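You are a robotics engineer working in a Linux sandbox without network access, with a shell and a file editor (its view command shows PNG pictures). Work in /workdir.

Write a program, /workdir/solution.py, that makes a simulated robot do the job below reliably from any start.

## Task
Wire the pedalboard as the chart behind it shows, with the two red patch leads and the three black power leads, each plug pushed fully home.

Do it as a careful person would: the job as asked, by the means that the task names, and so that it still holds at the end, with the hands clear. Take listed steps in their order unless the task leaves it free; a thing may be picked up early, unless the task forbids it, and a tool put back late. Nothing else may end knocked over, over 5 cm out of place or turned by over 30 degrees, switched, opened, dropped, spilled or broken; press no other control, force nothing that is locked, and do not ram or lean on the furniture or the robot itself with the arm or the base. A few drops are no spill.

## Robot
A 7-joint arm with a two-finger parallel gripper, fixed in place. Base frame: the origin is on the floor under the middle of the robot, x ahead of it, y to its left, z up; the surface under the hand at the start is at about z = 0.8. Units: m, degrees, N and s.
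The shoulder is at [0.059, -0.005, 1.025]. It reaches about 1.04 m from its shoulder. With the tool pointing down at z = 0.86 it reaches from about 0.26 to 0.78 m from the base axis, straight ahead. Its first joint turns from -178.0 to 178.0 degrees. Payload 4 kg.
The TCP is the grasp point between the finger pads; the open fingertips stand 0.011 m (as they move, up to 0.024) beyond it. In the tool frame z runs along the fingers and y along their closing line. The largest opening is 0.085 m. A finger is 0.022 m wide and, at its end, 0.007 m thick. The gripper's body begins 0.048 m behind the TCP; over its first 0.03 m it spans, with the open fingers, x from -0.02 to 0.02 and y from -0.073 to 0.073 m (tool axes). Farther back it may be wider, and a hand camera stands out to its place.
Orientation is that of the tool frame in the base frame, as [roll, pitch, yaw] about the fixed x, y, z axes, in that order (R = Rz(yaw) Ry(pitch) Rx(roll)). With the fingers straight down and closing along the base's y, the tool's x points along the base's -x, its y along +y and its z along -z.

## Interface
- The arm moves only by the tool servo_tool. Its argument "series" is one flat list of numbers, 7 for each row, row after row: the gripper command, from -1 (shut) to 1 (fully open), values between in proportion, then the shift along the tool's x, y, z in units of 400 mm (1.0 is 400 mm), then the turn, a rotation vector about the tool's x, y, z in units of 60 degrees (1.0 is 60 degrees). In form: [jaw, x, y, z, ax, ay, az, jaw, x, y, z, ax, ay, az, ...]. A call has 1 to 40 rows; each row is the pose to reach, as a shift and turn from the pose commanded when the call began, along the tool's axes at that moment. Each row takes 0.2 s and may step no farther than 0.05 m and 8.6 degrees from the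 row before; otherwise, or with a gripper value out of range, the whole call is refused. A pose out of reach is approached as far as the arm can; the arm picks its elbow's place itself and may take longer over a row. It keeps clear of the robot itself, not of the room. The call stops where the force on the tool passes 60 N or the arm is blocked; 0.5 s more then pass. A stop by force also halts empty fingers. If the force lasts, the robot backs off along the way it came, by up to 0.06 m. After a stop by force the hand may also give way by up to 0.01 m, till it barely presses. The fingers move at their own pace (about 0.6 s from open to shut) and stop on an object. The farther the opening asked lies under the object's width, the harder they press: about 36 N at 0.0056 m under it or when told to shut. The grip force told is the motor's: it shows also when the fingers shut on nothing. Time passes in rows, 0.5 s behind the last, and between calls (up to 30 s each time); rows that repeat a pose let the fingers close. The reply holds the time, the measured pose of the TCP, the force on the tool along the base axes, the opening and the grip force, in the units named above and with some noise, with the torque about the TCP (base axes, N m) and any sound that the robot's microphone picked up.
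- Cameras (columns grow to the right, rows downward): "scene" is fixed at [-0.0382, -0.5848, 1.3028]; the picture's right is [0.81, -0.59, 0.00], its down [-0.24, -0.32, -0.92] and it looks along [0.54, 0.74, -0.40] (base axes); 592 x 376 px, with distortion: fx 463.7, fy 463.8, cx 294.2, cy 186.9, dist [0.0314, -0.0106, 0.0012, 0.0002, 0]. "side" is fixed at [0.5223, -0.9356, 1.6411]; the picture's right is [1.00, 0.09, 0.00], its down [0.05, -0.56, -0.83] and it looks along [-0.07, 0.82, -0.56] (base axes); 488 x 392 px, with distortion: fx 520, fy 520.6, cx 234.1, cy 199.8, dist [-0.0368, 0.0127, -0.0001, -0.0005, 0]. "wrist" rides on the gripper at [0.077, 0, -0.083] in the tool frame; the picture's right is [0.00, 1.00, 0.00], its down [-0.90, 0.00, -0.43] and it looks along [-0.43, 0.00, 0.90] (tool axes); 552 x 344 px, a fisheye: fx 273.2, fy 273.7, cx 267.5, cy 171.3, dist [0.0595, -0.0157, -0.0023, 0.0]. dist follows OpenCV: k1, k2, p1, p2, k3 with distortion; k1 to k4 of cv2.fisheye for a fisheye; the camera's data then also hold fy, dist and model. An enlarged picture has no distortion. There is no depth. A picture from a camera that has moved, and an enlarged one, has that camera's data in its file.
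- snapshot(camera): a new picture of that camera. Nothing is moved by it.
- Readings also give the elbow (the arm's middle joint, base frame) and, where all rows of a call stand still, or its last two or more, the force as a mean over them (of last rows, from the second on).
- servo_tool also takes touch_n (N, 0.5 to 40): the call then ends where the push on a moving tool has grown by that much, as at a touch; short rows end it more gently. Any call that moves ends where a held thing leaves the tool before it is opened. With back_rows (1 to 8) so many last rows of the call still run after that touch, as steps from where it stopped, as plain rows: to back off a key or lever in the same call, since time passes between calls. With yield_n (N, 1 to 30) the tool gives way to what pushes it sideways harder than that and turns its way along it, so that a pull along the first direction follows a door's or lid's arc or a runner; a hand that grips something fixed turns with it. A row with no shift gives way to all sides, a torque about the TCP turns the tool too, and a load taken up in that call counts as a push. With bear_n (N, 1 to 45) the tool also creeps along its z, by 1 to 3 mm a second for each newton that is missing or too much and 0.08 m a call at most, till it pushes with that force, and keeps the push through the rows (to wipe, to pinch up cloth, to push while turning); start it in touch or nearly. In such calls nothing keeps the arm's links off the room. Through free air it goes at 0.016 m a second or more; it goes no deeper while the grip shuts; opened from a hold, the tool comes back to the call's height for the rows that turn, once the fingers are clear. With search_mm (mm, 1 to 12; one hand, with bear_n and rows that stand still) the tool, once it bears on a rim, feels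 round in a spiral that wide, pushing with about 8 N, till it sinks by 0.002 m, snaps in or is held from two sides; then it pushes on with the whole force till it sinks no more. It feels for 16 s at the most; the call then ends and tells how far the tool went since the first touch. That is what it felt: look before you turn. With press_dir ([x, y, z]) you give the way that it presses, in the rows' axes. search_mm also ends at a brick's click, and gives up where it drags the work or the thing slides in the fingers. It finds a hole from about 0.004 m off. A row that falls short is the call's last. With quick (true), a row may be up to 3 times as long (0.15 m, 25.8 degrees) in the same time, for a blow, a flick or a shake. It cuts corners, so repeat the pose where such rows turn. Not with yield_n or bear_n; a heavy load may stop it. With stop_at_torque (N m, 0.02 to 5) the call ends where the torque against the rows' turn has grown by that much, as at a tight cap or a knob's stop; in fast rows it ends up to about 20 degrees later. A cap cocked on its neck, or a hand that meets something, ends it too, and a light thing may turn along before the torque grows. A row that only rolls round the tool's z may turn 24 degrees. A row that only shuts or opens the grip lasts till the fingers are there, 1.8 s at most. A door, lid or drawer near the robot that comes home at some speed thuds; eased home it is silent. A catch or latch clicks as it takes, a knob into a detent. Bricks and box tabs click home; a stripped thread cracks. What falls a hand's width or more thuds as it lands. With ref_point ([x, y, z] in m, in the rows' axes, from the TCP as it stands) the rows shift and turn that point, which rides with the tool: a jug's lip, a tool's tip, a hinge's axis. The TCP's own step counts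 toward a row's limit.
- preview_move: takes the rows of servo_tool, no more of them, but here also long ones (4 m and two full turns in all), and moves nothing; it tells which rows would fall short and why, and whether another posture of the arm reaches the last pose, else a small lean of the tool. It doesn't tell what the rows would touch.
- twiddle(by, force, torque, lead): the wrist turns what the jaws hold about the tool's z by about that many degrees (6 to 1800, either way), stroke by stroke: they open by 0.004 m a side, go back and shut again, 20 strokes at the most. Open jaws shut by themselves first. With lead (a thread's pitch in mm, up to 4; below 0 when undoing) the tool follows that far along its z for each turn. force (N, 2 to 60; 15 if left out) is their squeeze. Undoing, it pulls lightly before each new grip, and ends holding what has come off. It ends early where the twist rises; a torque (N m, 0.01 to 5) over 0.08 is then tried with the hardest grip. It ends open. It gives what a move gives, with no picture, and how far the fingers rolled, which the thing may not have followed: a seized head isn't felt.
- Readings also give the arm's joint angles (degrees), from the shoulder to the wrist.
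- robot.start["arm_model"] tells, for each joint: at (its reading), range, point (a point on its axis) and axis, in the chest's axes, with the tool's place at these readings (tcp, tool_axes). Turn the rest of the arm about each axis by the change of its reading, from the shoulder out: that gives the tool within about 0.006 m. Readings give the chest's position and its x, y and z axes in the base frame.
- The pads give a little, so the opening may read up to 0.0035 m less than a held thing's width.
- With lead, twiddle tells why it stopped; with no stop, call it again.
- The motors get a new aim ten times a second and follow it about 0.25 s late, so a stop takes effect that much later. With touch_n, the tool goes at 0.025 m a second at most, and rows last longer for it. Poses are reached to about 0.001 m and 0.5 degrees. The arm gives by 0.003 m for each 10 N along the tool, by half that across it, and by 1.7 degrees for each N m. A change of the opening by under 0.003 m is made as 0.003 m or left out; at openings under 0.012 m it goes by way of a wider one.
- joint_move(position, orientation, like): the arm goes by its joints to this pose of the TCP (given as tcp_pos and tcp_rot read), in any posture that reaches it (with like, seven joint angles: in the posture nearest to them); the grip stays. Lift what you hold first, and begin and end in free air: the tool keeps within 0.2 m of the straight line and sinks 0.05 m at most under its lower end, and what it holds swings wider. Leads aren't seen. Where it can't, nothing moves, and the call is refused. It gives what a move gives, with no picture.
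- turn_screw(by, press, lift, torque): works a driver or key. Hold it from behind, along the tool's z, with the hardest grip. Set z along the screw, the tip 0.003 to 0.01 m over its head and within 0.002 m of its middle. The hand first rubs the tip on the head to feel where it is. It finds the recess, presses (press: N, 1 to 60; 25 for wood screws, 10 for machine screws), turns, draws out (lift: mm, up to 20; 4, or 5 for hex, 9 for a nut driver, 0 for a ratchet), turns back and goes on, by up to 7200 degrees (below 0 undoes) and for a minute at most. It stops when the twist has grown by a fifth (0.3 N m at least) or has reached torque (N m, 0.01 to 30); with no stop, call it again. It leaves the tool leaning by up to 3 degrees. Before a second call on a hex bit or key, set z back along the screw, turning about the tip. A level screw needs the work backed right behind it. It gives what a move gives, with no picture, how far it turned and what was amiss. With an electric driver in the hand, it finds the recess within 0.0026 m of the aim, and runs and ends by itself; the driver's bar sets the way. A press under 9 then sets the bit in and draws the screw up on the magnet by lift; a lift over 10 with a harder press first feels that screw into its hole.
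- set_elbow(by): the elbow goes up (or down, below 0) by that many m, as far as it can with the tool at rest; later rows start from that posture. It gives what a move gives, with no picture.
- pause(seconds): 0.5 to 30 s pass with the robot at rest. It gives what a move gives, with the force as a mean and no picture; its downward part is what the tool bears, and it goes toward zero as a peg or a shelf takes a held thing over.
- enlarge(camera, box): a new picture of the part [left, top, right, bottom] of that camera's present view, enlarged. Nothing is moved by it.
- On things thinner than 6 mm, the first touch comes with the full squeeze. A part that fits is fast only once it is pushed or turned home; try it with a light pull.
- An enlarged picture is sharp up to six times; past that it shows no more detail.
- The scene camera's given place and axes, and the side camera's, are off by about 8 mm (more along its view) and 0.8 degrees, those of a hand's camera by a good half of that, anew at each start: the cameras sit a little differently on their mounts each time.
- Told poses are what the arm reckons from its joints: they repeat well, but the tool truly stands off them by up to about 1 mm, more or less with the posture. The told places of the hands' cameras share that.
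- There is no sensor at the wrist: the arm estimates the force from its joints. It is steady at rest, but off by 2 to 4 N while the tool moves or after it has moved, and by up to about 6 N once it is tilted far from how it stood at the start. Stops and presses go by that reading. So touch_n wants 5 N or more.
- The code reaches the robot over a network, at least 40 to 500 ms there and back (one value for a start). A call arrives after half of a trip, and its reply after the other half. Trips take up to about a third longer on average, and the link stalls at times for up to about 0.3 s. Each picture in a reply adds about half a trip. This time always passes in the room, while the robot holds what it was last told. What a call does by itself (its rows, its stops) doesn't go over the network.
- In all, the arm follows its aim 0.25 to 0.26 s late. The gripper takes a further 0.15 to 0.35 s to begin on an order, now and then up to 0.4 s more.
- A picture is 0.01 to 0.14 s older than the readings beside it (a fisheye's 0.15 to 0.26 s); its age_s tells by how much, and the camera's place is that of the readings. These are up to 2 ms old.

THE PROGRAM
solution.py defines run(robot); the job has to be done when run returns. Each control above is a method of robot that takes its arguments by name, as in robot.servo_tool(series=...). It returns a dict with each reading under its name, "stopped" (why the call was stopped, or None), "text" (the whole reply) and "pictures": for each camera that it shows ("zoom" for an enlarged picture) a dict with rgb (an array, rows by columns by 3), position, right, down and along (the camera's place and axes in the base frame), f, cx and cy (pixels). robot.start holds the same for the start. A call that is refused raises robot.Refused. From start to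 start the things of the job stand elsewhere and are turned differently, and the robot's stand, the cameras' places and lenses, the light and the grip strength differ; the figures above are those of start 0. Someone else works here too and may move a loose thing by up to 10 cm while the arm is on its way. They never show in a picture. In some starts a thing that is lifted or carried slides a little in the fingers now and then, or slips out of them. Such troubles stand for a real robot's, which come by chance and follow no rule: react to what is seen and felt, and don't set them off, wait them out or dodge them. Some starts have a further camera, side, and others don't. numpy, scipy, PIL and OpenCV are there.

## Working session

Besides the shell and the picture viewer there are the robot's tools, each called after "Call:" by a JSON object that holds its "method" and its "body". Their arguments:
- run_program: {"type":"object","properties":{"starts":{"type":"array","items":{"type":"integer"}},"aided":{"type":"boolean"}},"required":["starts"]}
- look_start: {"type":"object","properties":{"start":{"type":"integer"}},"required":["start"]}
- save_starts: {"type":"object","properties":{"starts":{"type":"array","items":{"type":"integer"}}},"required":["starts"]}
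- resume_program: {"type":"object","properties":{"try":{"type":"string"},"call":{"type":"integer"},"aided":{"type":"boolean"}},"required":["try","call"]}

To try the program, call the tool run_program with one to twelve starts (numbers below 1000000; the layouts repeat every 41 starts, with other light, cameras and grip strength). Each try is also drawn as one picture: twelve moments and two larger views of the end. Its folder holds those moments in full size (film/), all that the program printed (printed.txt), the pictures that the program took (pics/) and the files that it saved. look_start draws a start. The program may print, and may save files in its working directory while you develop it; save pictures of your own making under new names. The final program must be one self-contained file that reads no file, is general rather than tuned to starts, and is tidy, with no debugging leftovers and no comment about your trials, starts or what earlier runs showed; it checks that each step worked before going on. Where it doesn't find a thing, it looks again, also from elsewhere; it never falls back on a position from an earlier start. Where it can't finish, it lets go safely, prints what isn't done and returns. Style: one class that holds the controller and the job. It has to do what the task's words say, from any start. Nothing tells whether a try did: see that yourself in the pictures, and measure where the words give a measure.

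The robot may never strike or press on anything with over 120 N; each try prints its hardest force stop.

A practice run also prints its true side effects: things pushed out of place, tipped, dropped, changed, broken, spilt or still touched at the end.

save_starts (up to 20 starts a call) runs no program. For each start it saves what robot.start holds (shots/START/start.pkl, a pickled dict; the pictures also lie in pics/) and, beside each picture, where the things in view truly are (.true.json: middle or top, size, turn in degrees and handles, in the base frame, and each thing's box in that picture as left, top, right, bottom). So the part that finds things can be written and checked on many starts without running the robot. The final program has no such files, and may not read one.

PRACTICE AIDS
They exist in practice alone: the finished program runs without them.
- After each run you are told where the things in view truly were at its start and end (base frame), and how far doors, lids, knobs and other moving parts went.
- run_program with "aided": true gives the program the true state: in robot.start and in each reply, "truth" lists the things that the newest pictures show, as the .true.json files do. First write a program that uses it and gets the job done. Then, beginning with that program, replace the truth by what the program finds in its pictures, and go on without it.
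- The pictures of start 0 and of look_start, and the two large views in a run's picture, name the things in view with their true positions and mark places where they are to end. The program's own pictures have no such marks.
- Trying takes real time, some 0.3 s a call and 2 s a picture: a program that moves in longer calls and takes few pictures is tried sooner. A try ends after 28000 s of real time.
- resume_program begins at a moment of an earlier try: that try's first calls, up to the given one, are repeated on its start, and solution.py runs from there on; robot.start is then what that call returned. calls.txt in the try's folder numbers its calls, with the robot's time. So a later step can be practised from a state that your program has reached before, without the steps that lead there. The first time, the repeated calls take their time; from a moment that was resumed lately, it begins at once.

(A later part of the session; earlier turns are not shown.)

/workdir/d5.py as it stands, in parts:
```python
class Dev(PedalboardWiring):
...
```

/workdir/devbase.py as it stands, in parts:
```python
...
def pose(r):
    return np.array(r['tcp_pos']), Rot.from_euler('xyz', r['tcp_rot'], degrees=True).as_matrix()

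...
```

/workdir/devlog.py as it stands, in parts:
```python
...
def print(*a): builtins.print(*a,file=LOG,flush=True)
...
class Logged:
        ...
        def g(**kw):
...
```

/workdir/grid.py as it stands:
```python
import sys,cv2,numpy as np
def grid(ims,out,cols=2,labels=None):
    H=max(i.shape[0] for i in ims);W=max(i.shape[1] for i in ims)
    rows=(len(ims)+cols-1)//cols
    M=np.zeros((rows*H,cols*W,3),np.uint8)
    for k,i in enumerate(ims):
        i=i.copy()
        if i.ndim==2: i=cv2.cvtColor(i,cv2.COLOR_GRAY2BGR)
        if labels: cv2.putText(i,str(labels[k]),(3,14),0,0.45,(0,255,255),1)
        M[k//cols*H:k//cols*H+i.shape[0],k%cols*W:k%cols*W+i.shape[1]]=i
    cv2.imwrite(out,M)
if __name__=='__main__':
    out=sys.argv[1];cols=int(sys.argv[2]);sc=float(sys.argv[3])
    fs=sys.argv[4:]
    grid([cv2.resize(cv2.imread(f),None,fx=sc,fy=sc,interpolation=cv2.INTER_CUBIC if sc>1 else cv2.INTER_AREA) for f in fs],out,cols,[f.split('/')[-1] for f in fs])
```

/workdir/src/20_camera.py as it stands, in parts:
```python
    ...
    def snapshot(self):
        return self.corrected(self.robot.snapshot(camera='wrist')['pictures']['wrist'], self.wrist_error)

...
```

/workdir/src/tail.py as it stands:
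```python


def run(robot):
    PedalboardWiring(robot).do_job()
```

```bash
cd /workdir && cat src/70_insert.py; cat build.sh sm.sh d5.py
```

```text
    # ------------------------------------------------------------------ plugging in

    def tip_pose(self, held, point):
        """The pose that has the held plug face the sockets, its tip at a point of the board frame."""
        pose = self.board_pose(*point, tilt=held.lean)
        pose[:3] -= self.rotation(pose) @ held.tip
        return pose

    def tip_depth(self, held):
        return self.to_board(self.pose[:3] + self.axes @ held.tip)[0]

    def holds(self, held):
        return abs(self.reading['opening'] - held.opening) < 0.002

    def carry(self, held, index, landing):
        """Takes the held plug over the place in front of its socket, setting its partner down at a landing."""
        goal = self.tip_pose(held, [-FAR_STANDOFF, SOCKET_Y[index], 0])
        goal[2] = self.table + TRAVEL_HEIGHT
        waypoints = [np.r_[self.pose[:2], goal[2], self.pose[3:]]]
        if held.colour == 'black' and not self.half_plugged():
            # Turned high up, the cable twists instead of sweeping its other plug along.
            waypoints += [self.within_reach(np.r_[self.pose[:2], self.table + 0.27, heading, 0, 0])
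                          for heading in (self.pose[3], goal[3])]
        if landing is not None:
            waypoints += [self.within_reach(np.r_[self.pose[:2], self.table + 0.27, self.pose[3], 0, 0]),
                          self.within_reach(self.board_pose(-0.1, landing, 0.34)),
                          self.within_reach(self.board_pose(-0.1, landing, 0.27))]
        for waypoint in waypoints + [goal]:
            self.move(waypoint, step=0.01, touch_n=PULL_LIMIT)
            if self.reading['stopped'] or not self.holds(held):
                return False
        return self.is_at(goal)

    def approach(self, held, point):
        """Brings the held plug's tip to a point, feeling its way, and lets the arm settle."""
        for _ in range(3):
            if self.move(self.tip_pose(held, point), step=0.005, touch_n=10):
                return self.move(self.tip_pose(held, point)) and self.holds(held)
            if np.linalg.norm(self.reading['force']) > PULL_LIMIT or not self.holds(held):
                break
        return False

    def line_up(self, held, index):
        """Lines the held plug up with its socket. Gives the hole's place in the board frame, or None."""
        hole = np.array([0, SOCKET_Y[index], SOCKET_HEIGHT])
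        if not self.approach(held, hole - [FAR_STANDOFF, 0, 0]):
            return None
        held.tip, held.lean = self.see_grip(self.look_at_grip(), held)
        free_length = -held.tip[0] - FINGER_WIDTH / 2
        if free_length < PLUGS[held.colour].shaft or not self.approach(held, hole - [STANDOFF, 0, 0]):
            return None
        picture = self.look_at_grip()
        pixel = self.find_sockets(picture, [index], 0.005).get(index)
        if pixel is not None:
            seen = self.project(picture, self.to_base(hole + np.vstack([np.zeros(3), 0.001 * np.eye(3)])))
            doubt = np.array([1.5, 1.0, 0.8])
            hole += 0.001 * doubt * (np.linalg.pinv((seen[1:] - seen[0]).T * doubt) @ (pixel - seen[0]))
        return hole

    def press(self, held, force, rows=7, twist=0.0, **options):
        """Pushes toward the board with a force, twisting the plug to and fro so that it doesn't bind."""
        rolls = twist * np.sin(np.pi / 2 * np.arange(1, rows + 1)) * (np.arange(rows) < rows - 1)
        way = self.axes.T @ self.direction(self.board[2])
        series = [value for roll in rolls for value in (self.jaw, 0, 0, 0, *(way * roll / 60))]
        self.note(self.robot.servo_tool(series=[float(value) for value in series], bear_n=force,
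                                        press_dir=way.tolist(), ref_point=held.tip.tolist(), **options))
        self.aim = self.pose

    def enter(self, held, hole):
        """Finds the hole with the plug's tip and slides the plug in as far as it goes lightly."""
        self.move(self.tip_pose(held, hole - [0.006, 0, 0]))
        self.move(self.tip_pose(held, hole + [PLUGS[held.colour].shaft - 0.003, 0, 0]), step=0.002, touch_n=5)
        self.press(held, 10)
        if not self.snapped and self.tip_depth(held) < hole[0] + 0.004:
            self.press(held, 10, rows=3, search_mm=4)
            self.press(held, 10)

    def push_home(self, held):
        """Pushes harder and harder till the plug snaps home, unless it is jammed or the board gives way."""
        shaft, force = PLUGS[held.colour].shaft, 10
        while not self.snapped:
            force += 3
            least = 0.003 if force < 20 else max(shaft - 0.014, 0.003)
            if force > 31 or not (self.holds(held) and least < self.tip_depth(held) < shaft + 0.01):
                self.board_in_doubt = True
                return False
            self.press(held, force, twist=6)
        # The snap comes a little short of the seat.
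        self.press(held, force + 2, rows=3)
        self.board_in_doubt |= self.tip_depth(held) > shaft + 0.0025
        return True

    def insert(self, held, hole):
        """Puts the lined-up plug into the hole and lets go, or draws it back. Tells whether it stays in."""
        self.snapped = False
        self.enter(held, hole)
        home = self.push_home(held)
        self.press(held, 2, rows=5)
        if not home:
            depth, ahead = self.tip_depth(held), np.r_[self.direction(self.board[2]), 0, 0, 0]
            start = self.pose
            self.move(start - (depth + FAR_STANDOFF) * ahead, step=0.002, touch_n=10)
            if depth < 0.004 or not self.holds(held) or self.tip_depth(held) < depth - 0.004:
                return False
            self.move(start)
        self.let_go()
        return True

    def reseat(self, index, gap):
        """Takes a plug that stands out of its socket and pushes it home."""
        plug = self.plugged(index)
        plug.middle -= gap * self.direction(plug.heading)
        shape = PLUGS[plug.colour]
        depth = shape.width / 2 - 0.0014
        pose = np.array([*self.along_plug(plug, shape.grip) + (FINGER_REACH - depth) * UP, plug.heading, 0, 0])
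        held = self.grasp(plug, SimpleNamespace(pose=pose, opening=shape.width + 0.009, depth=depth, lean=0))
        if held is not None:
            self.snapped = gap < 0.002
            self.push_home(held)
            self.press(held, 2, rows=5)
            self.let_go()

    def check_seats(self):
        """Looks at the plugged sockets and sees to a plug that has come loose. Tells whether all was well."""
        self.rise()
        for pedal in range(4):
            sockets = [index for index in self.filled if index // 3 == pedal]
            middle = SOCKET_Y[3 * pedal + 1]
            self.set_opening(FULL_OPENING)
            if not sockets or not self.move(self.board_pose(-0.06, middle, 0.14)):
                continue
            picture = self.zoom(self.to_base([[x, middle + side * 0.045, SOCKET_HEIGHT]
                                              for x in (-0.07, 0.005) for side in (-1, 1)]))
            for index in sockets:
                gap = self.see_seat(picture, index)
                if gap is None and self.look_at_sockets([index], reach=0.004):
                    del self.filled[index]
                    return False
                if gap is not None and gap > 0.0015 and self.reseated.count(index) < 2:
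                    self.reseated.append(index)
                    self.reseat(index, gap)
                    return False
        return True

    def let_go(self):
        """Opens the fingers a little wider than what they hold and lifts them away."""
        self.work_fingers(max(self.reading['opening'] + 0.009, 0.017))
        self.rise()

#!/bin/bash
# usage: build.sh [dev file]
cd /workdir
cat src/[0-9]*.py > solution.py
if [ -n "$1" ]; then cat devlog.py "$1" >> solution.py; else cat src/tail.py >> solution.py; fi
python3 -m py_compile solution.py && wc -l solution.py
#!/bin/bash
for d in /workdir/runs/$1_start${2:-*}; do echo "== $(basename $d)"; python3 - $d <<'PY'
import sys,re
out=''
for l in open(sys.argv[1]+'/log.txt'):
    w=l.split()
    if not w or w[0][0]=='#': continue
    if w[0]=='STEP': out+='\n'+' '.join(w[1:]).replace('None','').replace('black','b').replace('red','r')
    elif w[0]=='PLAN': out+=' c'+w[1][:-1]
    elif w[0]=='HELD' and w[1]=='None': out+=' NOGRASP'
    elif w[0] in('GRIP','PUSH','NOTE','SEAT'): out+=' '+' '.join(w[1:]).replace('snap ','')
    elif w[0] in('SHIFT','SPOT'): out+=' '+' '.join(w).replace(' len','').replace('cost ','c')
    elif w[0] in('DONE','Stopped:','REFUSED'): out+='\n'+' '.join(w)[:150]
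out=re.sub(r'\b0\.(\d{2})\d*',r'.\1',out).replace('[ ','[').replace(' ]',']').replace('  ',' ').replace(' -> ','>')
print(out.strip())
PY
done
class Dev(PedalboardWiring):
    k=0
    def save_state(s):
        st={k:v for k,v in s.robot.start.items() if k!='truth'}; st['pictures']={n:dict(p,rgb=np.zeros_like(p['rgb'])) for n,p in st['pictures'].items()}
        dump('state',dict(start=st,err=s.wrist_error))
    def prepare(s):
        super().prepare(); s.save_state()
    def loose_plugs(s,view):
        P=super().loose_plugs(view); s.k+=1
        cv2.imwrite('v%02d.png'%s.k,draw(s,view,P)); dump('view%02d'%s.k,dict(view={k:(v.astype(np.float16) if getattr(v,'ndim',0)==2 else v) for k,v in view.__dict__.items() if k!='mask'},mask={k:v.astype(np.float16) for k,v in view.mask.items()},board=s.board,filled=dict(s.filled),chart=s.chart,truth=truth_plugs(s.robot,s)))
        print('PLUGS',s.k,[(p.colour[0],s.to_board(p.middle)[:2].round(3).tolist(),round(s.wrap(p.heading-s.board[2])),round(float(p.score),2),p.is_last) for p in P])
        return P
    def plug_in(s,view,plug,index,landing,tries):
        print('STEP',s.k,plug.colour,s.to_board(plug.middle)[:2].round(3),round(s.wrap(plug.heading-s.board[2])),'->',index,landing)
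        return super().plug_in(view,plug,index,landing,tries)
    def grasp(s,plug,plan):
        print('GRASP err',plug_err(s.robot,s,plug),'pose',plan.pose[4:],'op',plan.opening)
        h=super().grasp(plug,plan); print('HELD',h); s.held=h; return h
    def rise(s):
        n=s.robot.n; super().rise()
        if s.robot.n-n>1: print('NOTE RISESTOP')
    def haul_in(s,view,plug):
        print('NOTE HAUL'); super().haul_in(view,plug)
    def plan_cable_grasp(s,view,plug,spot):
        p=super().plan_cable_grasp(view,plug,spot); print('NOTE nocable') if p is None else print('SHIFT len %.3f cost %.2f'%(p.length,p.cost),s.to_board(p.point)[:2]); return p
    def free_spot(s,view,plug):
        p=super().free_spot(view,plug); print('SPOT',s.to_board(p.middle)[:2],round(s.wrap(p.heading-s.board[2]))); return p
    def plan_grasp(s,plug,views):
        p=super().plan_grasp(plug,views)
        if len(views)>1: print('PLAN %.2f'%p.cost)
        return p
    def board_has_moved(s):
        b=s.board.copy(); m=super().board_has_moved()
        if m: print('NOTE moved',((s.board-b)*[1000,1000,1]).round(1))
        return m
    def board_by_colour(s,p):
        r=super().board_by_colour(p); print('COL',None if r is None else ((r-s.board)*[1000,1000,1]).round(1)); return r
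    def locate_board(s):
        b=s.board.copy(); super().locate_board(); print('NOTE located',((s.board-b)*[1000,1000,1]).round(1))
    def carry(s,held,index,landing):
        r=super().carry(held,index,landing)
        if not r: print('NOTE carryfail',s.reading['opening'],str(s.reading['stopped'])[:90],s.to_board(s.pose).round(2))
        return r
    def look_at_grip(s):
        p=super().look_at_grip()
        if s.tip_depth(s.held)>-0.04: return p
        t=nearest_truth(s.robot,s,s.pose[:3]-0.02*UP)
        s.grips.append(dict(pic={k:v for k,v in p.items() if k!='told'},pose=s.pose.copy(),axes=s.axes.copy(),held=s.held.__dict__.copy(),truth=t,board=s.board.copy(),wrist=(s.wrist_place,s.wrist_axes,s.wrist_error))); dump('grips',s.grips)
        return p
    def line_up(s,held,index):
        h=super().line_up(held,index); h is None and print('NOTE nolineup'); print('HOLE',None if h is None else ((h-[0,SOCKET_Y[index],SOCKET_HEIGHT])*1000).round(1)); return h
    def see_grip(s,pic,h):
        tip,lean=super().see_grip(pic,h); t=nearest_truth(s.robot,s,s.pose[:3]-0.02*UP); c=s.axes.T@(t[1]-s.pose[:3]); L=0.035 if h.colour=='red' else 0.022
        ce=lambda tip,lean:(c-tip-L*np.array([np.cos(np.radians(lean)),0,-np.sin(np.radians(lean))]))*1000
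        a,b=ce(h.tip,h.lean),ce(tip,lean)
        d=(tip-h.tip)*1000
        if abs(d[0])>3 or abs(d[2])>2 or abs(h.lean-lean)>2.5: print('GRIP g(%.1f,%.1f,%.0f)'%(d[0],d[2],h.lean-lean))
        if t[0]!='none' and (abs(b[0])>1.5 or abs(b[2])>1.5 or abs(abs(s.pose[4]-lean)-abs(t[2]-90))>2.5): print('GRIP ERR(%.1f,%.1f,%.0f|%d)'%(b[0],b[2],s.pose[4]-lean,t[2]-90))
        return tip,lean
    def press(s,held,force,rows=7,twist=0,**o):
        b=s.snapped; super().press(held,force,rows,twist,**o)
        if o: print('NOTE search')
        if s.snapped and not b: print('PUSH F%d d%.1f'%(force,s.tip_depth(held)*1000))
        if b and force>2 and rows==3: print('PUSH >%.1f'%(s.tip_depth(held)*1000))
    def reseat(s,i,gap):
        print('NOTE RESEAT',i); super().reseat(i,gap)
    def push_home(s,held):
        r=super().push_home(held)
        if not r: print('PUSH FAIL d%.1f'%(s.tip_depth(held)*1000))
        return r
    def see_seat(s,pic,i):
        g=super().see_seat(pic,i); (g is None or g>0.0005) and print('SEAT %d:%s'%(i,g if g is None else round(g*1000,1))); s.seats.append((i,{k:v for k,v in pic.items() if k!='told'},s.board.copy())); dump('seats',s.seats); return g
    def guess_partner(s,p):
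        r=super().guess_partner(p); print('NOTE guess',s.to_board(r.middle)[:2].round(2)); return r
    def measure_plug(s,p):
        r=super().measure_plug(p)
        if r is None: print('NOTE nomeasure')
        return r
def run(robot):
    log=Logged(robot); j=Dev(log); log.job=j; j.grips=[]
    j.seats=[]; j.do_job(); print('DONE',len(j.filled),log.n)
```

```bash
cd /workdir && cat src/50_leads.py; cat off.py t_ch.py mkres.py t_lay.py ed.py mv.py
```

```text
    # ------------------------------------------------------------------ seeing the leads

    def table_view(self, pictures, middle, heading, size, resolution):
        """Pictures from one place laid onto a level plane, with soft masks of the red and black things."""
        across, down = self.direction(heading - 90) * resolution, -self.direction(heading) * resolution
        columns, rows = (int(side / resolution) for side in size)
        origin = middle - across * columns / 2 - down * rows / 2
        shade, seen = np.ones((rows, columns, 3), np.float32), np.zeros((rows, columns), bool)
        window = int(0.032 / resolution) | 1
        for picture in pictures:
            image, covered = self.rectify(picture, origin, across, down, columns, rows)
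            image = cv2.GaussianBlur(image.astype(np.float32) + 2, (0, 0), 0.6)
            ground = cv2.morphologyEx(cv2.blur(image, (3, 3)), cv2.MORPH_CLOSE, np.ones((window, window)))
            shade[covered] = (image / cv2.blur(ground, (5, 5)))[covered]
            seen |= covered
        view = SimpleNamespace(origin=origin, across=across, down=down, resolution=resolution,
                               eye=pictures[0]['position'], shade=shade.mean(2))
        if self.seam is None:
            self.seam = self.find_seam(view)
        red, green, blue = cv2.split(shade)
        redness = np.clip(((red - (green + blue) / 2) / (red + (green + blue) / 2 + 0.1) - 0.12) / 0.2, 0, 1)
        blackness = np.clip((0.72 - view.shade) / 0.3, 0, 1) * (1 - redness)
        inside = self.inside_seam(self.view_points(view, np.mgrid[:columns, :rows].T))
        blackness = np.where(np.abs(inside) < 0.006,
                             cv2.morphologyEx(blackness, cv2.MORPH_OPEN, self.disc(0.0024 / resolution)), blackness)
        outline = self.view_pixels(view, self.to_base(
            [[x, side * (half + 0.004), z] for x in (-0.003, BOARD_DEPTH) for side in (-1, 1)
             for half, z in ((BOARD_HALF_LENGTH, 0.0), (BOARD_HALF_LENGTH, 0.033), (PEDALS_HALF_LENGTH, 0.08))]))
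        view.hidden = (~seen).astype(np.float32)
        cv2.fillConvexPoly(view.hidden, cv2.convexHull(outline.round().astype(np.int32)), 1.0)
        view.mask = {'red': redness * (1 - view.hidden), 'black': blackness * (1 - view.hidden)}
        view.hidden[inside < -TABLE_LIP] = 1
        # Shadows count a little as black, but never as something in the way.
        view.leads = np.maximum(view.mask['red'], view.mask['black'] * np.clip((0.5 - view.shade) / 0.1, 0, 1))
        return view

    def find_seam(self, view):
        """The dark line along the table's front edge, as a point on it and the way inward."""
        depths, slopes = (grid.reshape(-1, 1) for grid in np.meshgrid(np.arange(0.18, 0.32, 0.0005),
                                                                      np.arange(-0.2, 0.2, 0.002)))
        y = np.linspace(-0.35, 0.35, 71) + 0 * depths
        lines = self.to_base(np.stack([slopes * y - depths, y, 0 * y], -1))
        ridges = cv2.morphologyEx(view.shade, cv2.MORPH_BLACKHAT, np.ones((5, 1)))
        darkness = np.minimum(self.sample(ridges, self.view_pixels(view, lines)), 0.2).mean(1)
        best = darkness.argmax()
        depth, slope = (depths[best, 0], slopes[best, 0]) if darkness[best] > 0.1 else (TABLE_DEPTH, 0.0)
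        return self.to_base([-depth, 0, 0]), self.direction(self.board[2] - np.degrees(np.arctan(slope)))

    def inside_seam(self, points):
        return (points - self.seam[0]) @ self.seam[1]

    @staticmethod
    def view_pixels(view, points):
        """Where points appear in a table view."""
        rays = np.asarray(points, float) - view.eye
        hits = view.eye + rays * (view.origin[2] - view.eye[2]) / rays[..., 2:]
        return (hits - view.origin) @ np.column_stack([view.across, view.down]) / view.resolution ** 2

    @staticmethod
    def view_points(view, pixels):
        return view.origin + np.asarray(pixels, float) @ np.array([view.across, view.down])

    @staticmethod
    def sample(image, pixels):
        flat = pixels.reshape(-1, pixels.shape[-2], 2).astype(np.float32)
        values = [cv2.remap(image, part[..., 0], part[..., 1], cv2.INTER_LINEAR)
                  for part in np.array_split(flat, 1 + len(flat) // 30000)]
        return np.concatenate(values).reshape(pixels.shape[:-1])

    def plug_scores(self, view, colour, middles, headings):
        """How well a plug fits the view, for each given middle of its body and heading."""
        shape = PLUGS[colour]
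        own, black = view.mask[colour], view.mask['black']
        either = np.maximum(own, 0.8 * view.mask['black' if colour == 'red' else 'red'])
        ahead = np.stack([np.cos(np.radians(headings)), np.sin(np.radians(headings)), 0 * headings], -1)
        left = np.cross(UP, ahead)
        slant = (middles - view.eye) / (view.eye[2] - middles[:, 2:])
        # A round body seen at a slant looks wider and longer.
        wider = np.hypot(1, (slant * left).sum(1))[:, None]
        longer = np.abs((slant * ahead).sum(1))[:, None]
        half, radius, margin = shape.body / 2, shape.width / 2, 0.0011

        def mean(mask, along, aside):
            along, aside = np.broadcast_arrays(along + 0 * wider, aside + 0 * wider)
            points = middles[:, None] + along[..., None] * ahead[:, None] + aside[..., None] * left[:, None]
            return self.sample(mask, self.view_pixels(view, points)).mean(1)

        flank = np.tile(np.linspace(-0.85, 0.85, 7), 2) * half
        sides = np.repeat([-1, 1], 7)
        shoulders = np.array([-0.8, -0.7, 0.7, 0.8]) * radius
        end = half + 0.66 * radius * longer
        body = mean(either, flank, sides * (radius * wider - margin))
        core = mean(own, flank, sides * radius * 0.35)
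        flanks = mean(own, flank, sides * (radius * wider + margin))
        front = mean(either, end - margin, shoulders * wider) - mean(own, end + margin, shoulders * wider)
        rear = mean(either, margin - end, shoulders * wider) - mean(own, -end - 2 * margin, shoulders * wider)
        boot = mean(black, -half - np.linspace(0.4, 0.8, 4) * shape.boot, 0)
        cable = mean(either, -half - shape.boot - np.linspace(0.002, 0.008, 4), 0)
        beyond = mean(own, half + np.linspace(0.004, 0.02, 8), 0)
        return (0.3 * body + 0.2 * core - 0.35 * flanks + 0.16 * front + 0.08 * rear
                + 0.14 * boot + 0.12 * cable - 0.15 * beyond)

    def fit_plug(self, view, colour, middle, heading, reach, swing):
        """The best fitting plug within `reach` of a point and `swing` degrees of a heading."""
        step, angle_step = 0.0015, 7.5
        while step > 0.0001:
            offsets = np.arange(-round(reach / step), round(reach / step) + 1) * step
            angles = np.arange(-round(swing / angle_step), round(swing / angle_step) + 1) * angle_step
            x, y, angle = (grid.ravel() for grid in np.meshgrid(offsets, offsets, angles))
            middles = middle + np.column_stack([x, y, 0 * x])
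            scores = self.plug_scores(view, colour, middles, heading + angle)
            best = scores.argmax()
            middle, heading = middles[best], heading + angle[best]
            reach, swing, step, angle_step = step, angle_step, step / 3, angle_step / 3
        return SimpleNamespace(colour=colour, middle=middle, heading=heading, pitch=0.0, score=scores[best])

    def find_plugs(self, view, colour):
        """The plugs of a colour that lie on the table."""
        solid = cv2.morphologyEx((view.mask[colour] > 0.5).astype(np.uint8), cv2.MORPH_CLOSE, self.disc(3))
        depth = cv2.distanceTransform(solid, cv2.DIST_L2, 5) * view.resolution
        depth = cv2.GaussianBlur(depth, (0, 0), 0.002 / view.resolution) * (1 - view.hidden)
        fits = []
        while depth.max() > 0.21 * PLUGS[colour].width and len(fits) < 60:
            pixel = cv2.minMaxLoc(depth)[3]
            cv2.circle(depth, pixel, int(0.009 / view.resolution), 0, -1)
            fits.append(self.fit_plug(view, colour, self.view_points(view, pixel), 0.0, 0.006, 180))
        plugs = []
        for fit in sorted(fits, key=lambda fit: -fit.score):
            least = 0.58 if self.inside_seam(fit.middle) > 0.005 else 0.72
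            if fit.score > least and not any(self.overlap(fit, plug) for plug in plugs):
                plugs.append(fit)
        return plugs

    def overlap(self, plug, other):
        offset = plug.middle - other.middle
        return (abs(offset @ self.direction(other.heading)) < 0.026
                and abs(offset @ self.direction(other.heading + 90)) < 0.008)

    def along_plug(self, plug, distance):
        """The point of a plug's axis that lies so far behind its tip."""
        shape, pitch = PLUGS[plug.colour], np.radians(plug.pitch)
        axis = self.direction(plug.heading) * np.cos(pitch) + UP * np.sin(pitch)
        return plug.middle + axis * (shape.shaft + shape.body / 2 - distance)

    def cable_end(self, view, plug):
        """The pixel at which a plug's cable leaves it, and its way there as an angle in the view."""
        shape = PLUGS[plug.colour]
        front, back = self.view_pixels(view, [plug.middle,
                                              self.along_plug(plug, shape.shaft + shape.body + shape.boot)])
        return back, np.arctan2(*(back - front)[::-1])

    def trace(self, view, plug, others):
        """Follows a plug's cable by a beam search. Gives the cost and the path to each other plug.

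        The best path of a cable's length, wherever it ends, becomes the plug's cable for the time being.
        One that leaves the table is taken to hang down there.
        """
        stride = 0.006 / view.resolution
        other_colour = 'black' if plug.colour == 'red' else 'red'
        cable = np.max([view.mask[plug.colour], 0.7 * view.mask[other_colour], 0.6 * view.hidden], 0)
        cable = np.minimum(cv2.GaussianBlur(cable, (0, 0), 0.0008 / view.resolution) / 0.8, 1)
        turns = np.radians([0, 5, -5, 11, -11, 19, -19, 30, -30, 44, -44])
        ends = [self.cable_end(view, other) for other in others]
        start, way = self.cable_end(view, plug)
        paths, ways, costs = start[None, None], np.array([way]), np.zeros(1)
        best, hanging = [(np.inf, None)] * len(others), (np.inf, None)
        for count in range(1, 72):
            parents = np.repeat(np.arange(len(ways)), len(turns))
            ways = (ways[:, None] + turns).ravel()
            steps = stride * np.column_stack([np.cos(ways), np.sin(ways)])
            points = paths[parents, -1, None] + steps[:, None] * np.array([[0.33], [0.67], [1]])
            costs = (costs[:, None] + 2 * turns ** 2).ravel() + 1.5 * (1 - self.sample(cable, points)).mean(1)
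            cells = np.column_stack([points[:, -1] * 5 / stride, ways % (2 * np.pi) / 0.15]).round()
            order = costs.argsort()
            keep = order[np.sort(np.unique(cells[order] @ [1e6, 1e2, 1], return_index=True)[1])[:900]]
            paths = np.concatenate([paths[parents[keep]], points[keep, -1:]], 1)
            ways, costs = ways[keep], costs[keep]
            over = np.flatnonzero(self.inside_seam(self.view_points(view, paths[:, -1])) < -TABLE_LIP)
            if count < 58 and len(over) and costs[over[0]] < hanging[0]:
                hanging = costs[over[0]], self.view_points(view, paths[over[0]])
            if count == 58:
                plug.cable = self.view_points(view, paths[0])
                if hanging[0] < costs[0] + 0.5:
                    beyond = 0.006 * np.arange(1, 60 - len(hanging[1]))[:, None] * self.seam[1]
                    plug.cable = np.vstack([hanging[1], hanging[1][-1] - beyond])
            for index, (end, end_way) in enumerate(ends):
                misses = np.linalg.norm(paths[:, -1] - end, axis=1) / stride
                totals = (costs + 2 * np.maximum(misses - 0.6, 0) + 3 * (1 + np.cos(ways - end_way))
                          + 0.5 * max(abs(count - 59) - 6, 0))
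                if totals.min() < best[index][0]:
                    best[index] = (totals.min(), self.view_points(view, paths[totals.argmin()]))
        return best

    def pair_up(self, view, plugs):
        """Gives each plug the partner at its cable's other end, and that cable's path, or None."""
        traces = [self.trace(view, plug, plugs) for plug in plugs]

        def pair_cost(first, second):
            cost = min(traces[first][second][0], traces[second][first][0], 30)
            leads = plugs[first].lead, plugs[second].lead
            cost += 20 * sum(max(0.74 - plugs[index].score, 0) for index in (first, second))
            return cost if None in leads else cost - 3 if leads[0] == leads[1] else cost + 8

        def cheapest(rest):
            if not rest:
                return 0.0, []
            first, options = rest[0], []
            for second in rest:
                cost, pairs = cheapest([index for index in rest if index not in (first, second)])
                if second == first:
                    options.append((cost + np.clip(80 * (plugs[first].score - 0.6), 0, 20), pairs))
                else:
                    options.append((cost + pair_cost(first, second), pairs + [(first, second)]))
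            return min(options)

        for plug in plugs:
            plug.partner = None
        for first, second in cheapest(list(range(len(plugs))))[1]:
            (cost, path), (back_cost, back_path) = traces[first][second], traces[second][first]
            path = path if cost < back_cost else back_path[::-1]
            plugs[first].partner, plugs[first].cable = plugs[second], path
            plugs[second].partner, plugs[second].cable = plugs[first], path[::-1]

    def guess_partner(self, plug):
        """Gives a plug the partner that must lie hidden at the end of its cable."""
        shape, way = PLUGS[plug.colour], plug.cable[-1] - plug.cable[-4]
        heading = np.degrees(np.arctan2(way[1], way[0]))
        middle = plug.cable[-1] + (shape.boot + shape.body / 2) * self.direction(heading)
        plug.partner = SimpleNamespace(colour=plug.colour, middle=middle, heading=heading, pitch=0.0, score=0.0,
                                       partner=plug, cable=plug.cable[::-1])
        return plug.partner

    def plug_outline(self, plug, eye):
        """Points of a plug's outline as seen from behind and above: their places, outward ways and parts."""
        shape = PLUGS[plug.colour]
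        tip = self.along_plug(plug, 0)
        axis = tip - self.along_plug(plug, 1)
        side = np.cross(plug.middle - eye, axis)
        side /= np.linalg.norm(side)
        top = np.cross(side, axis)
        top *= np.sign(top @ (eye - plug.middle))
        radius, back = shape.width / 2, shape.shaft + shape.body
        outline = []
        for sign in (-1, 1):
            for distance in np.linspace(shape.shaft + 0.002, back - 0.002, 12):
                outline.append((tip - distance * axis + sign * radius * side, sign * side, 'flank'))
            for share in np.linspace(0.5, 0.85, 5):
                width = np.interp(share, (0, 1), shape.boot_widths)
                outline.append((tip - (back + share * shape.boot) * axis + sign * width / 2 * side,
                                sign * side, 'boot'))
        for angle in np.radians(np.linspace(-40, 40, 9)):
            rim = (radius - 0.0003) * (np.sin(angle) * side + np.cos(angle) * top)
            outline.append((tip - (shape.shaft + 0.0003) * axis + rim, axis, 'front'))
        return [np.array(column) for column in zip(*outline)]

    def find_edges(self, picture, plug, reach):
        """Where a plug's outline lies in a picture: pixels, their outward ways per metre, and which are clear."""
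        points, outward, parts = self.plug_outline(plug, picture['position'])
        pixels = self.project(picture, points)
        ways = (self.project(picture, points + 0.001 * outward) - pixels) / 0.001
        red, green, _ = cv2.split(cv2.GaussianBlur(picture['rgb'].astype(np.float32), (0, 0), 1.0))
        offsets = np.arange(-reach, reach, 0.00005)
        probes = pixels[:, None] + offsets[:, None] * ways[:, None]
        profiles = self.sample(-np.sqrt(red / np.percentile(red, 80)), probes)
        if plug.colour == 'red':
            profiles[parts != 'boot'] = self.sample((red - green) / (red + green + 40), probes)[parts != 'boot']
        drops = profiles[:, :-10] - profiles[:, 10:]
        peaks = drops.max(1, keepdims=True)
        near = np.abs(np.arange(drops.shape[1]) - drops.argmax(1)[:, None]) < 8
        weights = np.maximum(drops - 0.6 * peaks, 0) * near + 1e-9
        found = weights @ offsets[5:-5] / weights.sum(1)
        return pixels + found[:, None] * ways, ways, peaks[:, 0] > 0.1, parts

    @staticmethod
    def shifted(plug, change):
        """A plug moved by x, y, z, heading and pitch."""
        return SimpleNamespace(colour=plug.colour, middle=plug.middle + change[:3],
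                               heading=plug.heading + change[3], pitch=plug.pitch + change[4])

    def fit_outline(self, pictures, plug):
        """Fits a plug's place in space to its edges in the pictures."""
        for reach in (0.0025, 0.0012):
            edges = [self.find_edges(picture, plug, reach) for picture in pictures]

            def misfits(change):
                trial, parts = self.shifted(plug, change), [change / [0.01, 0.01, 0.01, 10, 10]]
                for picture, (pixels, ways, clear, _) in zip(pictures, edges):
                    misses = self.project(picture, self.plug_outline(trial, picture['position'])[0]) - pixels
                    parts.append(((misses * ways).sum(1) / (ways * ways).sum(1))[clear] / 0.0001)
                return np.concatenate(parts)

            fit = least_squares(misfits, np.zeros(5), loss='soft_l1', x_scale=[0.001, 0.001, 0.001, 1, 1])
            plug = self.shifted(plug, fit.x)
        plug.support = np.sum(np.abs(fit.fun[5:]) < 2.5) / sum(len(edge[0]) for edge in edges)
        return plug

import sys,pickle,json,glob,types,numpy as np,cv2
src=''.join(open(f).read() for f in sorted(glob.glob('/workdir/src/[0-9]*.py')))
M=types.ModuleType('sol'); exec(compile(src,'/workdir/tmp/sol.py','exec'),M.__dict__); open('/workdir/tmp/sol.py','w').write(src)
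from grid import grid
np.set_printoptions(precision=4,suppress=True,linewidth=200)
def job(start,board=None,err=None):
    r=types.SimpleNamespace(start=start); j=M.PedalboardWiring(r); j.board=board
    if err is not None: j.wrist_error=err
    return j
def pic(path):
    d=json.load(open(path+'.json')); d={k:(np.array(v) if isinstance(v,list) else v) for k,v in d.items()}
    d['rgb']=cv2.imread(path+'.png')[:,:,::-1].copy(); return d
import re,os
def survey_of(r,k,j=None):
    d='/workdir/runs/'+r.replace('_','_start'); V=pickle.load(open(d+'/view%02d.pkl'%k,'rb'))
    if j is None:
        if os.path.exists(d+'/state.pkl'): S=pickle.load(open(d+'/state.pkl','rb')); st,err=S['start'],S['err']
        else: st=pickle.load(open('/workdir/shots/%s/start.pkl'%r.split('_')[1],'rb')); err=pickle.load(open(d+'/grips.pkl','rb'))[0]['wrist'][2]
        j=job(st,V['board'],err)
    j.board,j.filled,j.chart=V['board'],V['filled'],V['chart']; ns=[]
    for l in open(d+'/log.txt'):
        m=re.match(r'\s+#(\d+) enlarge',l)
        if m: ns.append(int(m[1]))
        if l.startswith('PLUGS %d '%k): break
    fs=sorted(glob.glob(d+'/pics/*_zoom.png')); ms=[int(os.path.basename(f).split('_')[0]) for f in fs]
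    fs=[f for m,f in sorted(zip(ms,fs))][len(ns)-3:len(ns)]
    pics=[j.corrected(pic(f[:-4]),j.wrist_error) for f in fs]
    return j,j.table_view(pics,j.to_base([-0.11,0,0.006]),j.board[2],(0.92,0.42),0.0008),V
from off import *
for r in sys.argv[1:]:
    j,view,V=survey_of(r,1); P=j.loose_plugs(view); c=j.choose(view,P)
    nm=lambda p:'%s%+.2f'%(p.colour[0],j.to_board(p.middle)[1]); by={p.lead:nm(p) for p in P}
    print(r,len(P),[by[p.lead]+'<'+','.join(by[u] for u in p.under) for p in P if getattr(p,'under',None)],'->',nm(c[0]),c[1])
# mkres.py 023_10 8 [extra.py] : builds solution.py that resumes at survey k of that run
import sys,pickle,base64,re,os,zlib,numpy as np
r,k=sys.argv[1],int(sys.argv[2]); d='runs/'+r.replace('_','_start')
V=pickle.load(open(d+'/view%02d.pkl'%k,'rb'))
if os.path.exists(d+'/state.pkl'): S=pickle.load(open(d+'/state.pkl','rb'))
else:
    st=pickle.load(open('shots/%s/start.pkl'%r.split('_')[1],'rb')); G=pickle.load(open(d+'/grips.pkl','rb'))[0]
    for p in st['pictures'].values(): p['rgb']=np.zeros_like(p['rgb'])
    st.pop('truth',None); S=dict(start=st,err=G['wrist'][2])
S.update(board=V['board'],filled=V['filled'],chart=V['chart'])
n=0
for l in open(d+'/log.txt'):
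    m=re.match(r'\s+#(\d+) t',l)
    if m: n=int(m[1])
    if l.startswith('PLUGS %d '%k): break
open('tmp/res.py','w').write(open('d5.py').read()+'''
import base64,zlib
def resumed(robot):
    S=pickle.loads(zlib.decompress(base64.b64decode(%r)))
    log=Logged(robot); now=robot.start; log.start=S['start']; j=Dev(log); log.job=j; j.grips=[]; j.seats=[]
    j.board,j.filled,j.chart,j.wrist_error=S['board'],S['filled'],S['chart'],S['err']
    j.pose[3]=j.board[2]; j.note(now); j.aim=j.pose; j.prepare=lambda:None; j.save_state()
    return log,j
def run(robot):
    log,j=resumed(robot); j.do_job(); print('DONE',len(j.filled),log.n)
'''%base64.b64encode(zlib.compress(pickle.dumps(S))).decode()+(open(sys.argv[3]).read() if len(sys.argv)>3 else ''))
os.system('./build.sh tmp/res.py'); print('call',n)
from off import *
ims=[];L=[]
for s in range(40):
    allt=[]
    best=None
    for f in glob.glob(f'shots/{s}/pics/*.true.json'):
        t=json.load(open(f))['things']
        allt+=t
        if best is None or len(t)>len(best): best=t
    st=pickle.load(open(f'shots/{s}/start.pkl','rb')); j=job(st); bd=j.board_by_colour(st['pictures']['scene'])
    o=bd[:2]; u=j.direction(bd[2])[:2]; v=np.array([-u[1],u[0]])
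    im=np.full((110,300,3),255,np.uint8)
    P=lambda p:(int(150-(np.array(p[:2])-o)@v/0.0027),int(4-(np.array(p[:2])-o)@u/0.0027))
    cv2.line(im,(52,4),(248,4),(0,0,0),2); k=0
    for i,x in enumerate(best):
        if 'lead' in x['name']:
            col=[(0,0,255),(0,140,255),(0,0,0),(255,0,0),(0,160,0)][k%5]; k+=1
            if 'corners' in x: cv2.polylines(im,[np.array([P(p) for p in x['corners']])],True,col,1)
        elif 'plug' in x['name']: cv2.circle(im,P(x['centre']),3 if x['tilt']>88 else 5,col,-1)
    ims.append(im);L.append(str(s))
grid(ims,'tmp/g.png',4,L)
def sub(f,a,b,n=1):
    f='/workdir/'+f; s=open(f).read(); assert a in s,('missing',a); assert n==0 or s.count(a)==n,(s.count(a),a); open(f,'w').write(s.replace(a,b))
def method(f,name,new):
    """replace the method `name` (with decorators) by new text"""
    import re
    f='/workdir/'+f; s=open(f).read()
    m=re.search(r'(    @staticmethod\n)?    def '+name+r'\(.*?(?=\n    (def |@|# ---)|\Z)',s,re.S); assert m,name
    new=new.strip('\n')+'\n' if new.strip() else ''
    rest=s[m.end():]
    if not rest: rest='\n'
    if not new: rest=rest[1:]
    open(f,'w').write(s[:m.start()]+new+rest)
import sys,cv2
from grid import grid
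# mv.py x0 x1 scale cols run:k,k run:k
x0,x1,sc,cols=int(sys.argv[1]),int(sys.argv[2]),float(sys.argv[3]),int(sys.argv[4]); ims=[];L=[]
for a in sys.argv[5:]:
    r,ks=a.split(':')
    for k in ks.split(','):
        im=cv2.imread('runs/%s/v%02d.png'%(r.replace('_','_start'),int(k)))[90:,x0:x1]; ims.append(cv2.resize(im,None,fx=sc,fy=sc,interpolation=cv2.INTER_AREA)); L.append(r+':'+k)
grid(ims,'tmp/g.png',cols,L)
```

```bash
cd /workdir && ./sm.sh 027 25 | cut -c1-200 | head -12; ./sm.sh 027 28 | cut -c1-220; ls runs/027_start25/v*.png | wc -l; python3 mv.py 100 1050 0.55 2 027_25:1,3,5 027_28:1,8,10; ls runs
```

```text
== 027_start25
1 r [-.11 -.05] 82>5 -.13 c0.0 F16 d29.3 >30.7
2 r [-.13 -.12] -60>9 c0.0 F16 d30.9 >30.9 guess [-.51 -.12]
3 b [-.16 .23] -89>6 c0.0 F16 d10.5 >10.5 guess [-.51 -.12]
4 b [-.12 .22] 47>1 c1.3 SPOT [-.17 .18] 79 SHIFT .03 c0.30 [-.15 .17]
5 b [-.16 .17] 81>1 c0.0 F13 d8.5 >9.9 guess [-.51 -.12]
6 r [-.10 .09] -76>3 .28 c0.0 carryfail .01 stopped in row 6: the force on the tool changed by as much as was asked; the commanded pos [-0.1 .09 .18] guess [-.51 -.11]
7 r [-.10 .09] -74>3 .28 c0.0 carryfail .01 stopped in row 7: the force on the tool changed by as much as was asked; the commanded pos [-0.1 .09 .18]
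8 r [-.10 .09] -75>3 .28 c0.0 carryfail .01 stopped in row 6: the force on the tool changed by as much as was asked; the commanded pos [-0.1 0.1 .17] guess [-.51 -.12]
9 r [-.10 .09] -73>3 .28 c0.0 carryfail .01 stopped in row 5: the force on the tool changed by as much as was asked; the commanded pos [-.11 0.1 .17] guess [-.51 -.11]
10 r [-.11 .09] -74>3 .28 c0.0 carryfail .01 stopped in row 5: the force on the tool changed by as much as was asked; the commanded pos [-.11 0.1 .16]
11 r [-.11 .09] -74>3 .28 c0.0 carryfail .01 stopped in row 5: the force on the tool changed by as much as was asked; the commanded pos [-.11 0.1 .16] guess [-.51 -.12]
== 027_start28
1 r [-.05 .02] -95>2 -.01 c0.2 ERR(-1.6,-0.0,0|0) F16 d30.3 >30.4
2 r [-.14 .01] -55>3 c0.7 F16 d30.7 >30.8
3 r [-.10 -.11] 105>5 -.13 c0.0 F16 d30.3 >30.3
4 r [-.13 -.14] -73>9 c0.1 F16 d30.1 >30.1
5 b [-.16 -.13] 88>10 c0.0 ERR(-1.6,-0.1,0|0) F13 d9.5 >9.5
6 b [-.20 -.07] 90>8 c0.0 F13 d9.8 >9.8
7 b [-.20 .22] -97>7 c0.0 g(3.4,-0.5,1) ERR(-1.6,-0.1,1|0) F13 d9.3 >9.3
8 b [-.14 .16] 76>4 c0.5 NOGRASP SPOT [-.17 .06] 72 SHIFT .04 c0.40 [-.16 .09]
9 b [-.17 .06] 82>4 c0.0 F16 d10.3 >10.4
10 b [-.11 .15] 76>1 c0.0 carryfail .01 stopped in row 8: the force on the tool changed by as much as was asked; the commanded pos [-.12 .15 .19] guess [.04 .27]
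15 b [-.08 .18] 30>6 nomeasure SPOT [-0.1 .23] 30 SHIFT .04 c0.40 [-.15 .16]
Stopped: a plug could not be found, taken or pushed home.
DONE 8 420
15
003_start0
004_start0
005_start0
006_start0
007_start0
008_start0
009_start0
010_start0
011_start0
012_start1
012_start24
012_start37
013_start16
013_start17
013_start23
013_start26
013_start28
013_start35
013_start5
013_start7
014_start26
014_start7
015_start26
016_start1
017_start1
017_start5
018_start1
018_start16
018_start5
018_start7
019_start16
019_start17
019_start2
019_start23
019_start3
019_start9
020_start23
021_start11
021_start17
021_start2
021_start23
022_start2
023_start10
023_start12
023_start13
023_start4
023_start6
023_start8
024_start10
025_start10
026_start10
027_start10
027_start25
027_start27
027_start28
027_start35
027_start8
```

View /workdir/tmp/g.png

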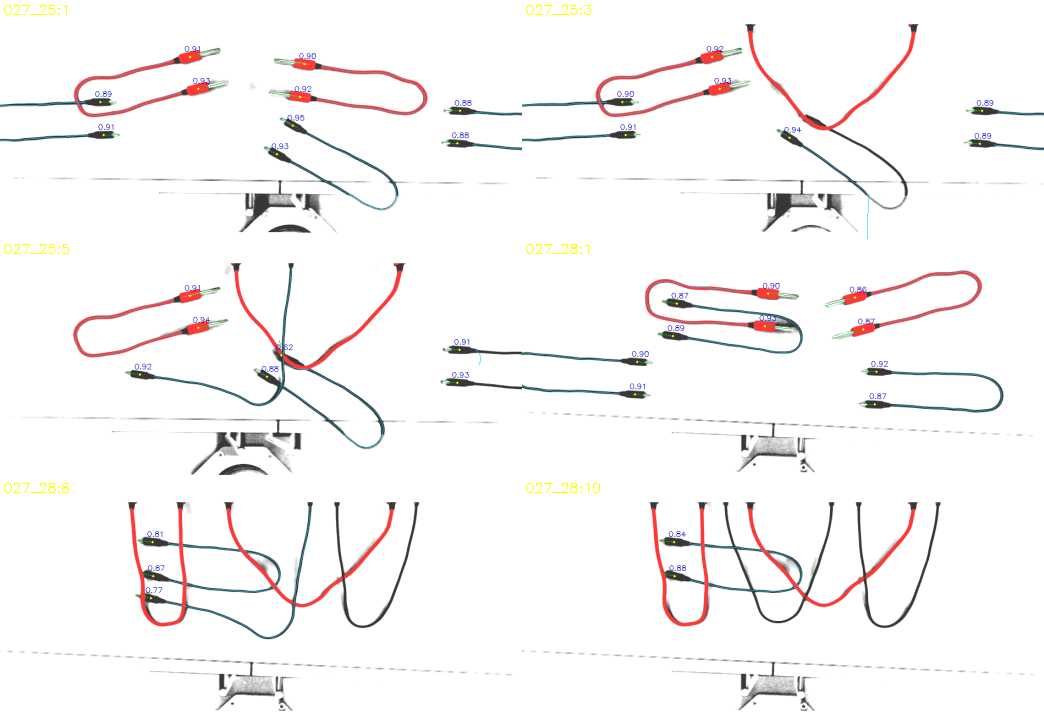

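```bash
cd /workdir && cat devlog.py | head -60; cat src/20_camera.py | sed -n 1,82p | grep -n "def \|snapshot\|enlarge"; cat > tmp/x1.py <<'EOF'
_carry=Dev.carry
def carry(s,held,index,landing):
    r=_carry(s,held,index,landing)
    if not r:
        print('NOTE force',s.reading['force'])
        for cam in ('scene','side'):
            if cam in s.robot.start['pictures']:
                c=s.robot.start['pictures'][cam]; p=s.pose[:3]-np.array([0,0,0.09])
                d=p-np.array(c['position']); u=c['cx']+c['f']*(d@c['right'])/(d@c['along']); v=c['cy']+c['f']*(d@c['down'])/(d@c['along'])
                z=s.robot.enlarge(camera=cam,box=[int(u-70),int(v-55),int(u+70),int(v+55)])['pictures']['zoom']; cv2.imwrite('hook_%s.png'%cam,z['rgb'][:,:,::-1])
        cv2.imwrite('hook_wrist.png',s.robot.snapshot(camera='wrist')['pictures']['wrist']['rgb'][:,:,::-1])
        raise SystemExit
    return r
Dev.carry=carry
EOF
python3 mkres.py 027_25 6 tmp/x1.py
```

```text
import pickle, time, builtins
LOG=open('log.txt','w')
def say(*a): builtins.print(*a); print(*a)
def print(*a): builtins.print(*a,file=LOG,flush=True)
np.set_printoptions(precision=4, suppress=True, linewidth=220)
SKIP=('time','tcp_pos','tcp_rot','force','moment','opening','gripper_force','joint angles','elbow','stopped','text','truth','pictures','chest position','chest axes','arm_model',"joints allow a turn about the tool's z of")
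class Logged:
    def __init__(s, robot):
        s.r=robot; s.start=robot.start; s.Refused=robot.Refused; s.n=0; s.npic=0; s.job=None; s.truth=robot.start.get('truth')
    def __getattr__(s, name):
        f=getattr(s.r,name)
        def g(**kw):
            try: r=f(**kw)
            except s.Refused as e:
                print('  REFUSED',name,e); raise
            s.n+=1
            if r.get('truth'): s.truth=r['truth']
            if r.get('pictures'):
                s.npic+=1; print(f'  #{s.n} {name} {kw}',s.job.to_board(r['tcp_pos']) if 'tcp_pos' in r and s.job.board is not None else list(r),r.get('tcp_rot'))
            else:
                j=s.job; p=np.array(r['tcp_pos'])
                b=j.to_board(p) if j is not None and j.board is not None else p
                o={k:v for k,v in kw.items() if k not in('series','position','orientation','like')}
                print(f"  #{s.n} t{r['time']} {name[:5]}{len(kw.get('series',[]))//7} {o or ''} b={b} rot={r['tcp_rot']} F={r['force']} op={r['opening']} q={np.round(r['joint angles']).astype(int)}",r['stopped'] or '',{k:v for k,v in r.items() if k not in SKIP} or '')
            return r
        return g
def dump(name,obj): pickle.dump(obj,open(name+'.pkl','wb'))
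def true_board(log):
    t=log.truth; t=t['things'] if isinstance(t,dict) else t
    for x in t or []:
        if x['name']=='pedalboard': return x
def truth_plugs(log,j):
    t=log.truth or []; t=t['things'] if isinstance(t,dict) else t
    return [(x['name'][:5],np.array(x['centre']),x['tilt']) for x in t if 'plug' in x['name']]
def nearest_truth(log,j,c):
    T=truth_plugs(log,j)
    return min(T,key=lambda t:np.linalg.norm(t[1]-c)) if T else ('none',np.zeros(3),0)
def plug_err(log,j,p):
    c=j.along_plug(p,0.035 if p.colour=='red' else 0.022); t=nearest_truth(log,j,c); e=c-t[1]
    return (np.array([e@j.direction(p.heading),e@j.direction(p.heading+90),e[2]])*1000).round(1),t[2]
def setup(robot):
    log=Logged(robot); j=PedalboardWiring(log); log.job=j
    j.board=j.board_by_colour(robot.start['pictures']['scene'])
    j.turn_wrist_over()
    j.take_working_posture(j.overview_pose())
    j.board=j.board_by_colour(j.snapshot())
    ok=j.calibrate(); print('CAL',ok,list(j.board),list(j.wrist_error))
    return log,j
def draw(j,view,plugs):
    im=np.dstack([1-view.mask['black']-view.mask['red']]*2+[1-view.mask['black']]); im=(np.clip(im,0,1)*200+55).astype(np.uint8).copy()
    for p in plugs:
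        a,b=j.view_pixels(view,[j.along_plug(p,0),p.middle]).round().astype(int)
        cv2.line(im,tuple(map(int,a)),tuple(map(int,b)),(0,200,0),1); cv2.circle(im,tuple(map(int,b)),2,(0,255,255),-1)
        cv2.putText(im,'%.2f'%p.score,(int(b[0])-10,int(b[1])-10),0,0.45,(200,0,0),1)
        if getattr(p,'cable',None) is not None:
            px=j.view_pixels(view,p.cable); cv2.polylines(im,[px.round().astype(np.int32)],False,(255,200,0),1)
            m=px[len(px)//2] if len(px)%2 else (px[len(px)//2]+px[len(px)//2-1])/2
    return im
def inhand(log,j,colour):
4:    def camera_axes(picture):
7:    def corrected(self, picture, error):
15:    def project(self, picture, points):
35:    def rectify(self, picture, origin, across, down, columns, rows):
46:    def snapshot(self):
47:        return self.corrected(self.robot.snapshot(camera='wrist')['pictures']['wrist'], self.wrist_error)
49:    def zoom(self, points, camera=None):
50:        """An enlarged picture that takes in the points, from the hand camera or a fixed one."""
67:        picture = self.robot.enlarge(camera=camera or 'wrist', box=box)['pictures']['zoom']
71:    def white_balanced(image):
79:    def disc(diameter):
1700 solution.py
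call 178
```

Call:
{"method": "resume_program", "body": {"try": "027_start25", "call": 178, "aided": true}}

```text
start 25: the program ran to its end; ended at 413 s after 20 calls; force stops 0; side effects: patch lead a is still touched; power lead is still touched; picture: runs/028_start25/film.png
truly, at the start (base frame, m): red patch lead middle [0.14, 0.608, 0.803]; patch plug middle [0.229, 0.528, 0.807], turned 149.0 degrees; patch plug middle [0.253, 0.569, 0.807], turned -132.0 degrees; red patch lead middle [0.402, 0.351, 0.803]; patch plug middle [0.311, 0.429, 0.807], turned -159.0 degrees; patch plug middle [0.349, 0.459, 0.807], turned -167.0 degrees; black power lead middle [0.009, 0.673, 0.802]; power plug middle [0.074, 0.582, 0.805], turned 49.0 degrees; power plug middle [0.105, 0.619, 0.806], turned -16.0 degrees; black power lead middle [0.291, 0.287, 0.801]; power plug middle [0.235, 0.384, 0.805], turned 18.0 degrees; power plug middle [0.281, 0.398, 0.805], turned 18.0 degrees; black power lead middle [0.526, 0.145, 0.802]; power plug middle [0.435, 0.211, 0.805], turned -142.0 degrees; power plug middle [0.471, 0.243, 0.805], turned 48.0 degrees
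truly, at the end (base frame, m): red patch lead middle [0.144, 0.592, 0.874]; patch plug middle [0.23, 0.528, 0.958], turned -152.0 degrees; patch plug middle [0.26, 0.573, 0.808], turned 59.0 degrees; red patch lead middle [0.327, 0.422, 0.83]; patch plug middle [0.323, 0.568, 0.849], turned -9.0 degrees; patch plug middle [0.474, 0.419, 0.849], turned 133.0 degrees; black power lead middle [0.236, 0.55, 0.905]; power plug middle [0.368, 0.514, 0.85], turned 100.0 degrees; power plug middle [0.206, 0.672, 0.85], turned 122.0 degrees; black power lead middle [0.286, 0.303, 0.802]; power plug middle [0.242, 0.412, 0.806], turned 14.0 degrees; power plug middle [0.283, 0.406, 0.806], turned 22.0 degrees; black power lead middle [0.526, 0.145, 0.802]; power plug middle [0.435, 0.211, 0.805], turned -142.0 degrees; power plug middle [0.471, 0.243, 0.805], turned 48.0 degrees; pedalboard middle [0.399, 0.584, 0.845], turned -45.0 degrees
```

```bash
cd /workdir && grep NOTE runs/028_start25/log.txt | cut -c1-200; python3 -c "
import cv2,glob
from grid import grid
fs=sorted(glob.glob('runs/028_start25/hook_*.png')); ims=[cv2.imread(f) for f in fs]; ims=[cv2.resize(i,(520,int(520*i.shape[0]/i.shape[1]))) for i in ims]; grid(ims,'tmp/g.png',2,[f[-9:] for f in fs])"
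```

```text
NOTE guess [-0.51 -0.12]
NOTE carryfail 0.0139 stopped in row 6: the force on the tool changed by as much as was asked; the commanded pos [-0.1   0.09  0.18]
NOTE force [1.7, 3.1, -4.9]
```

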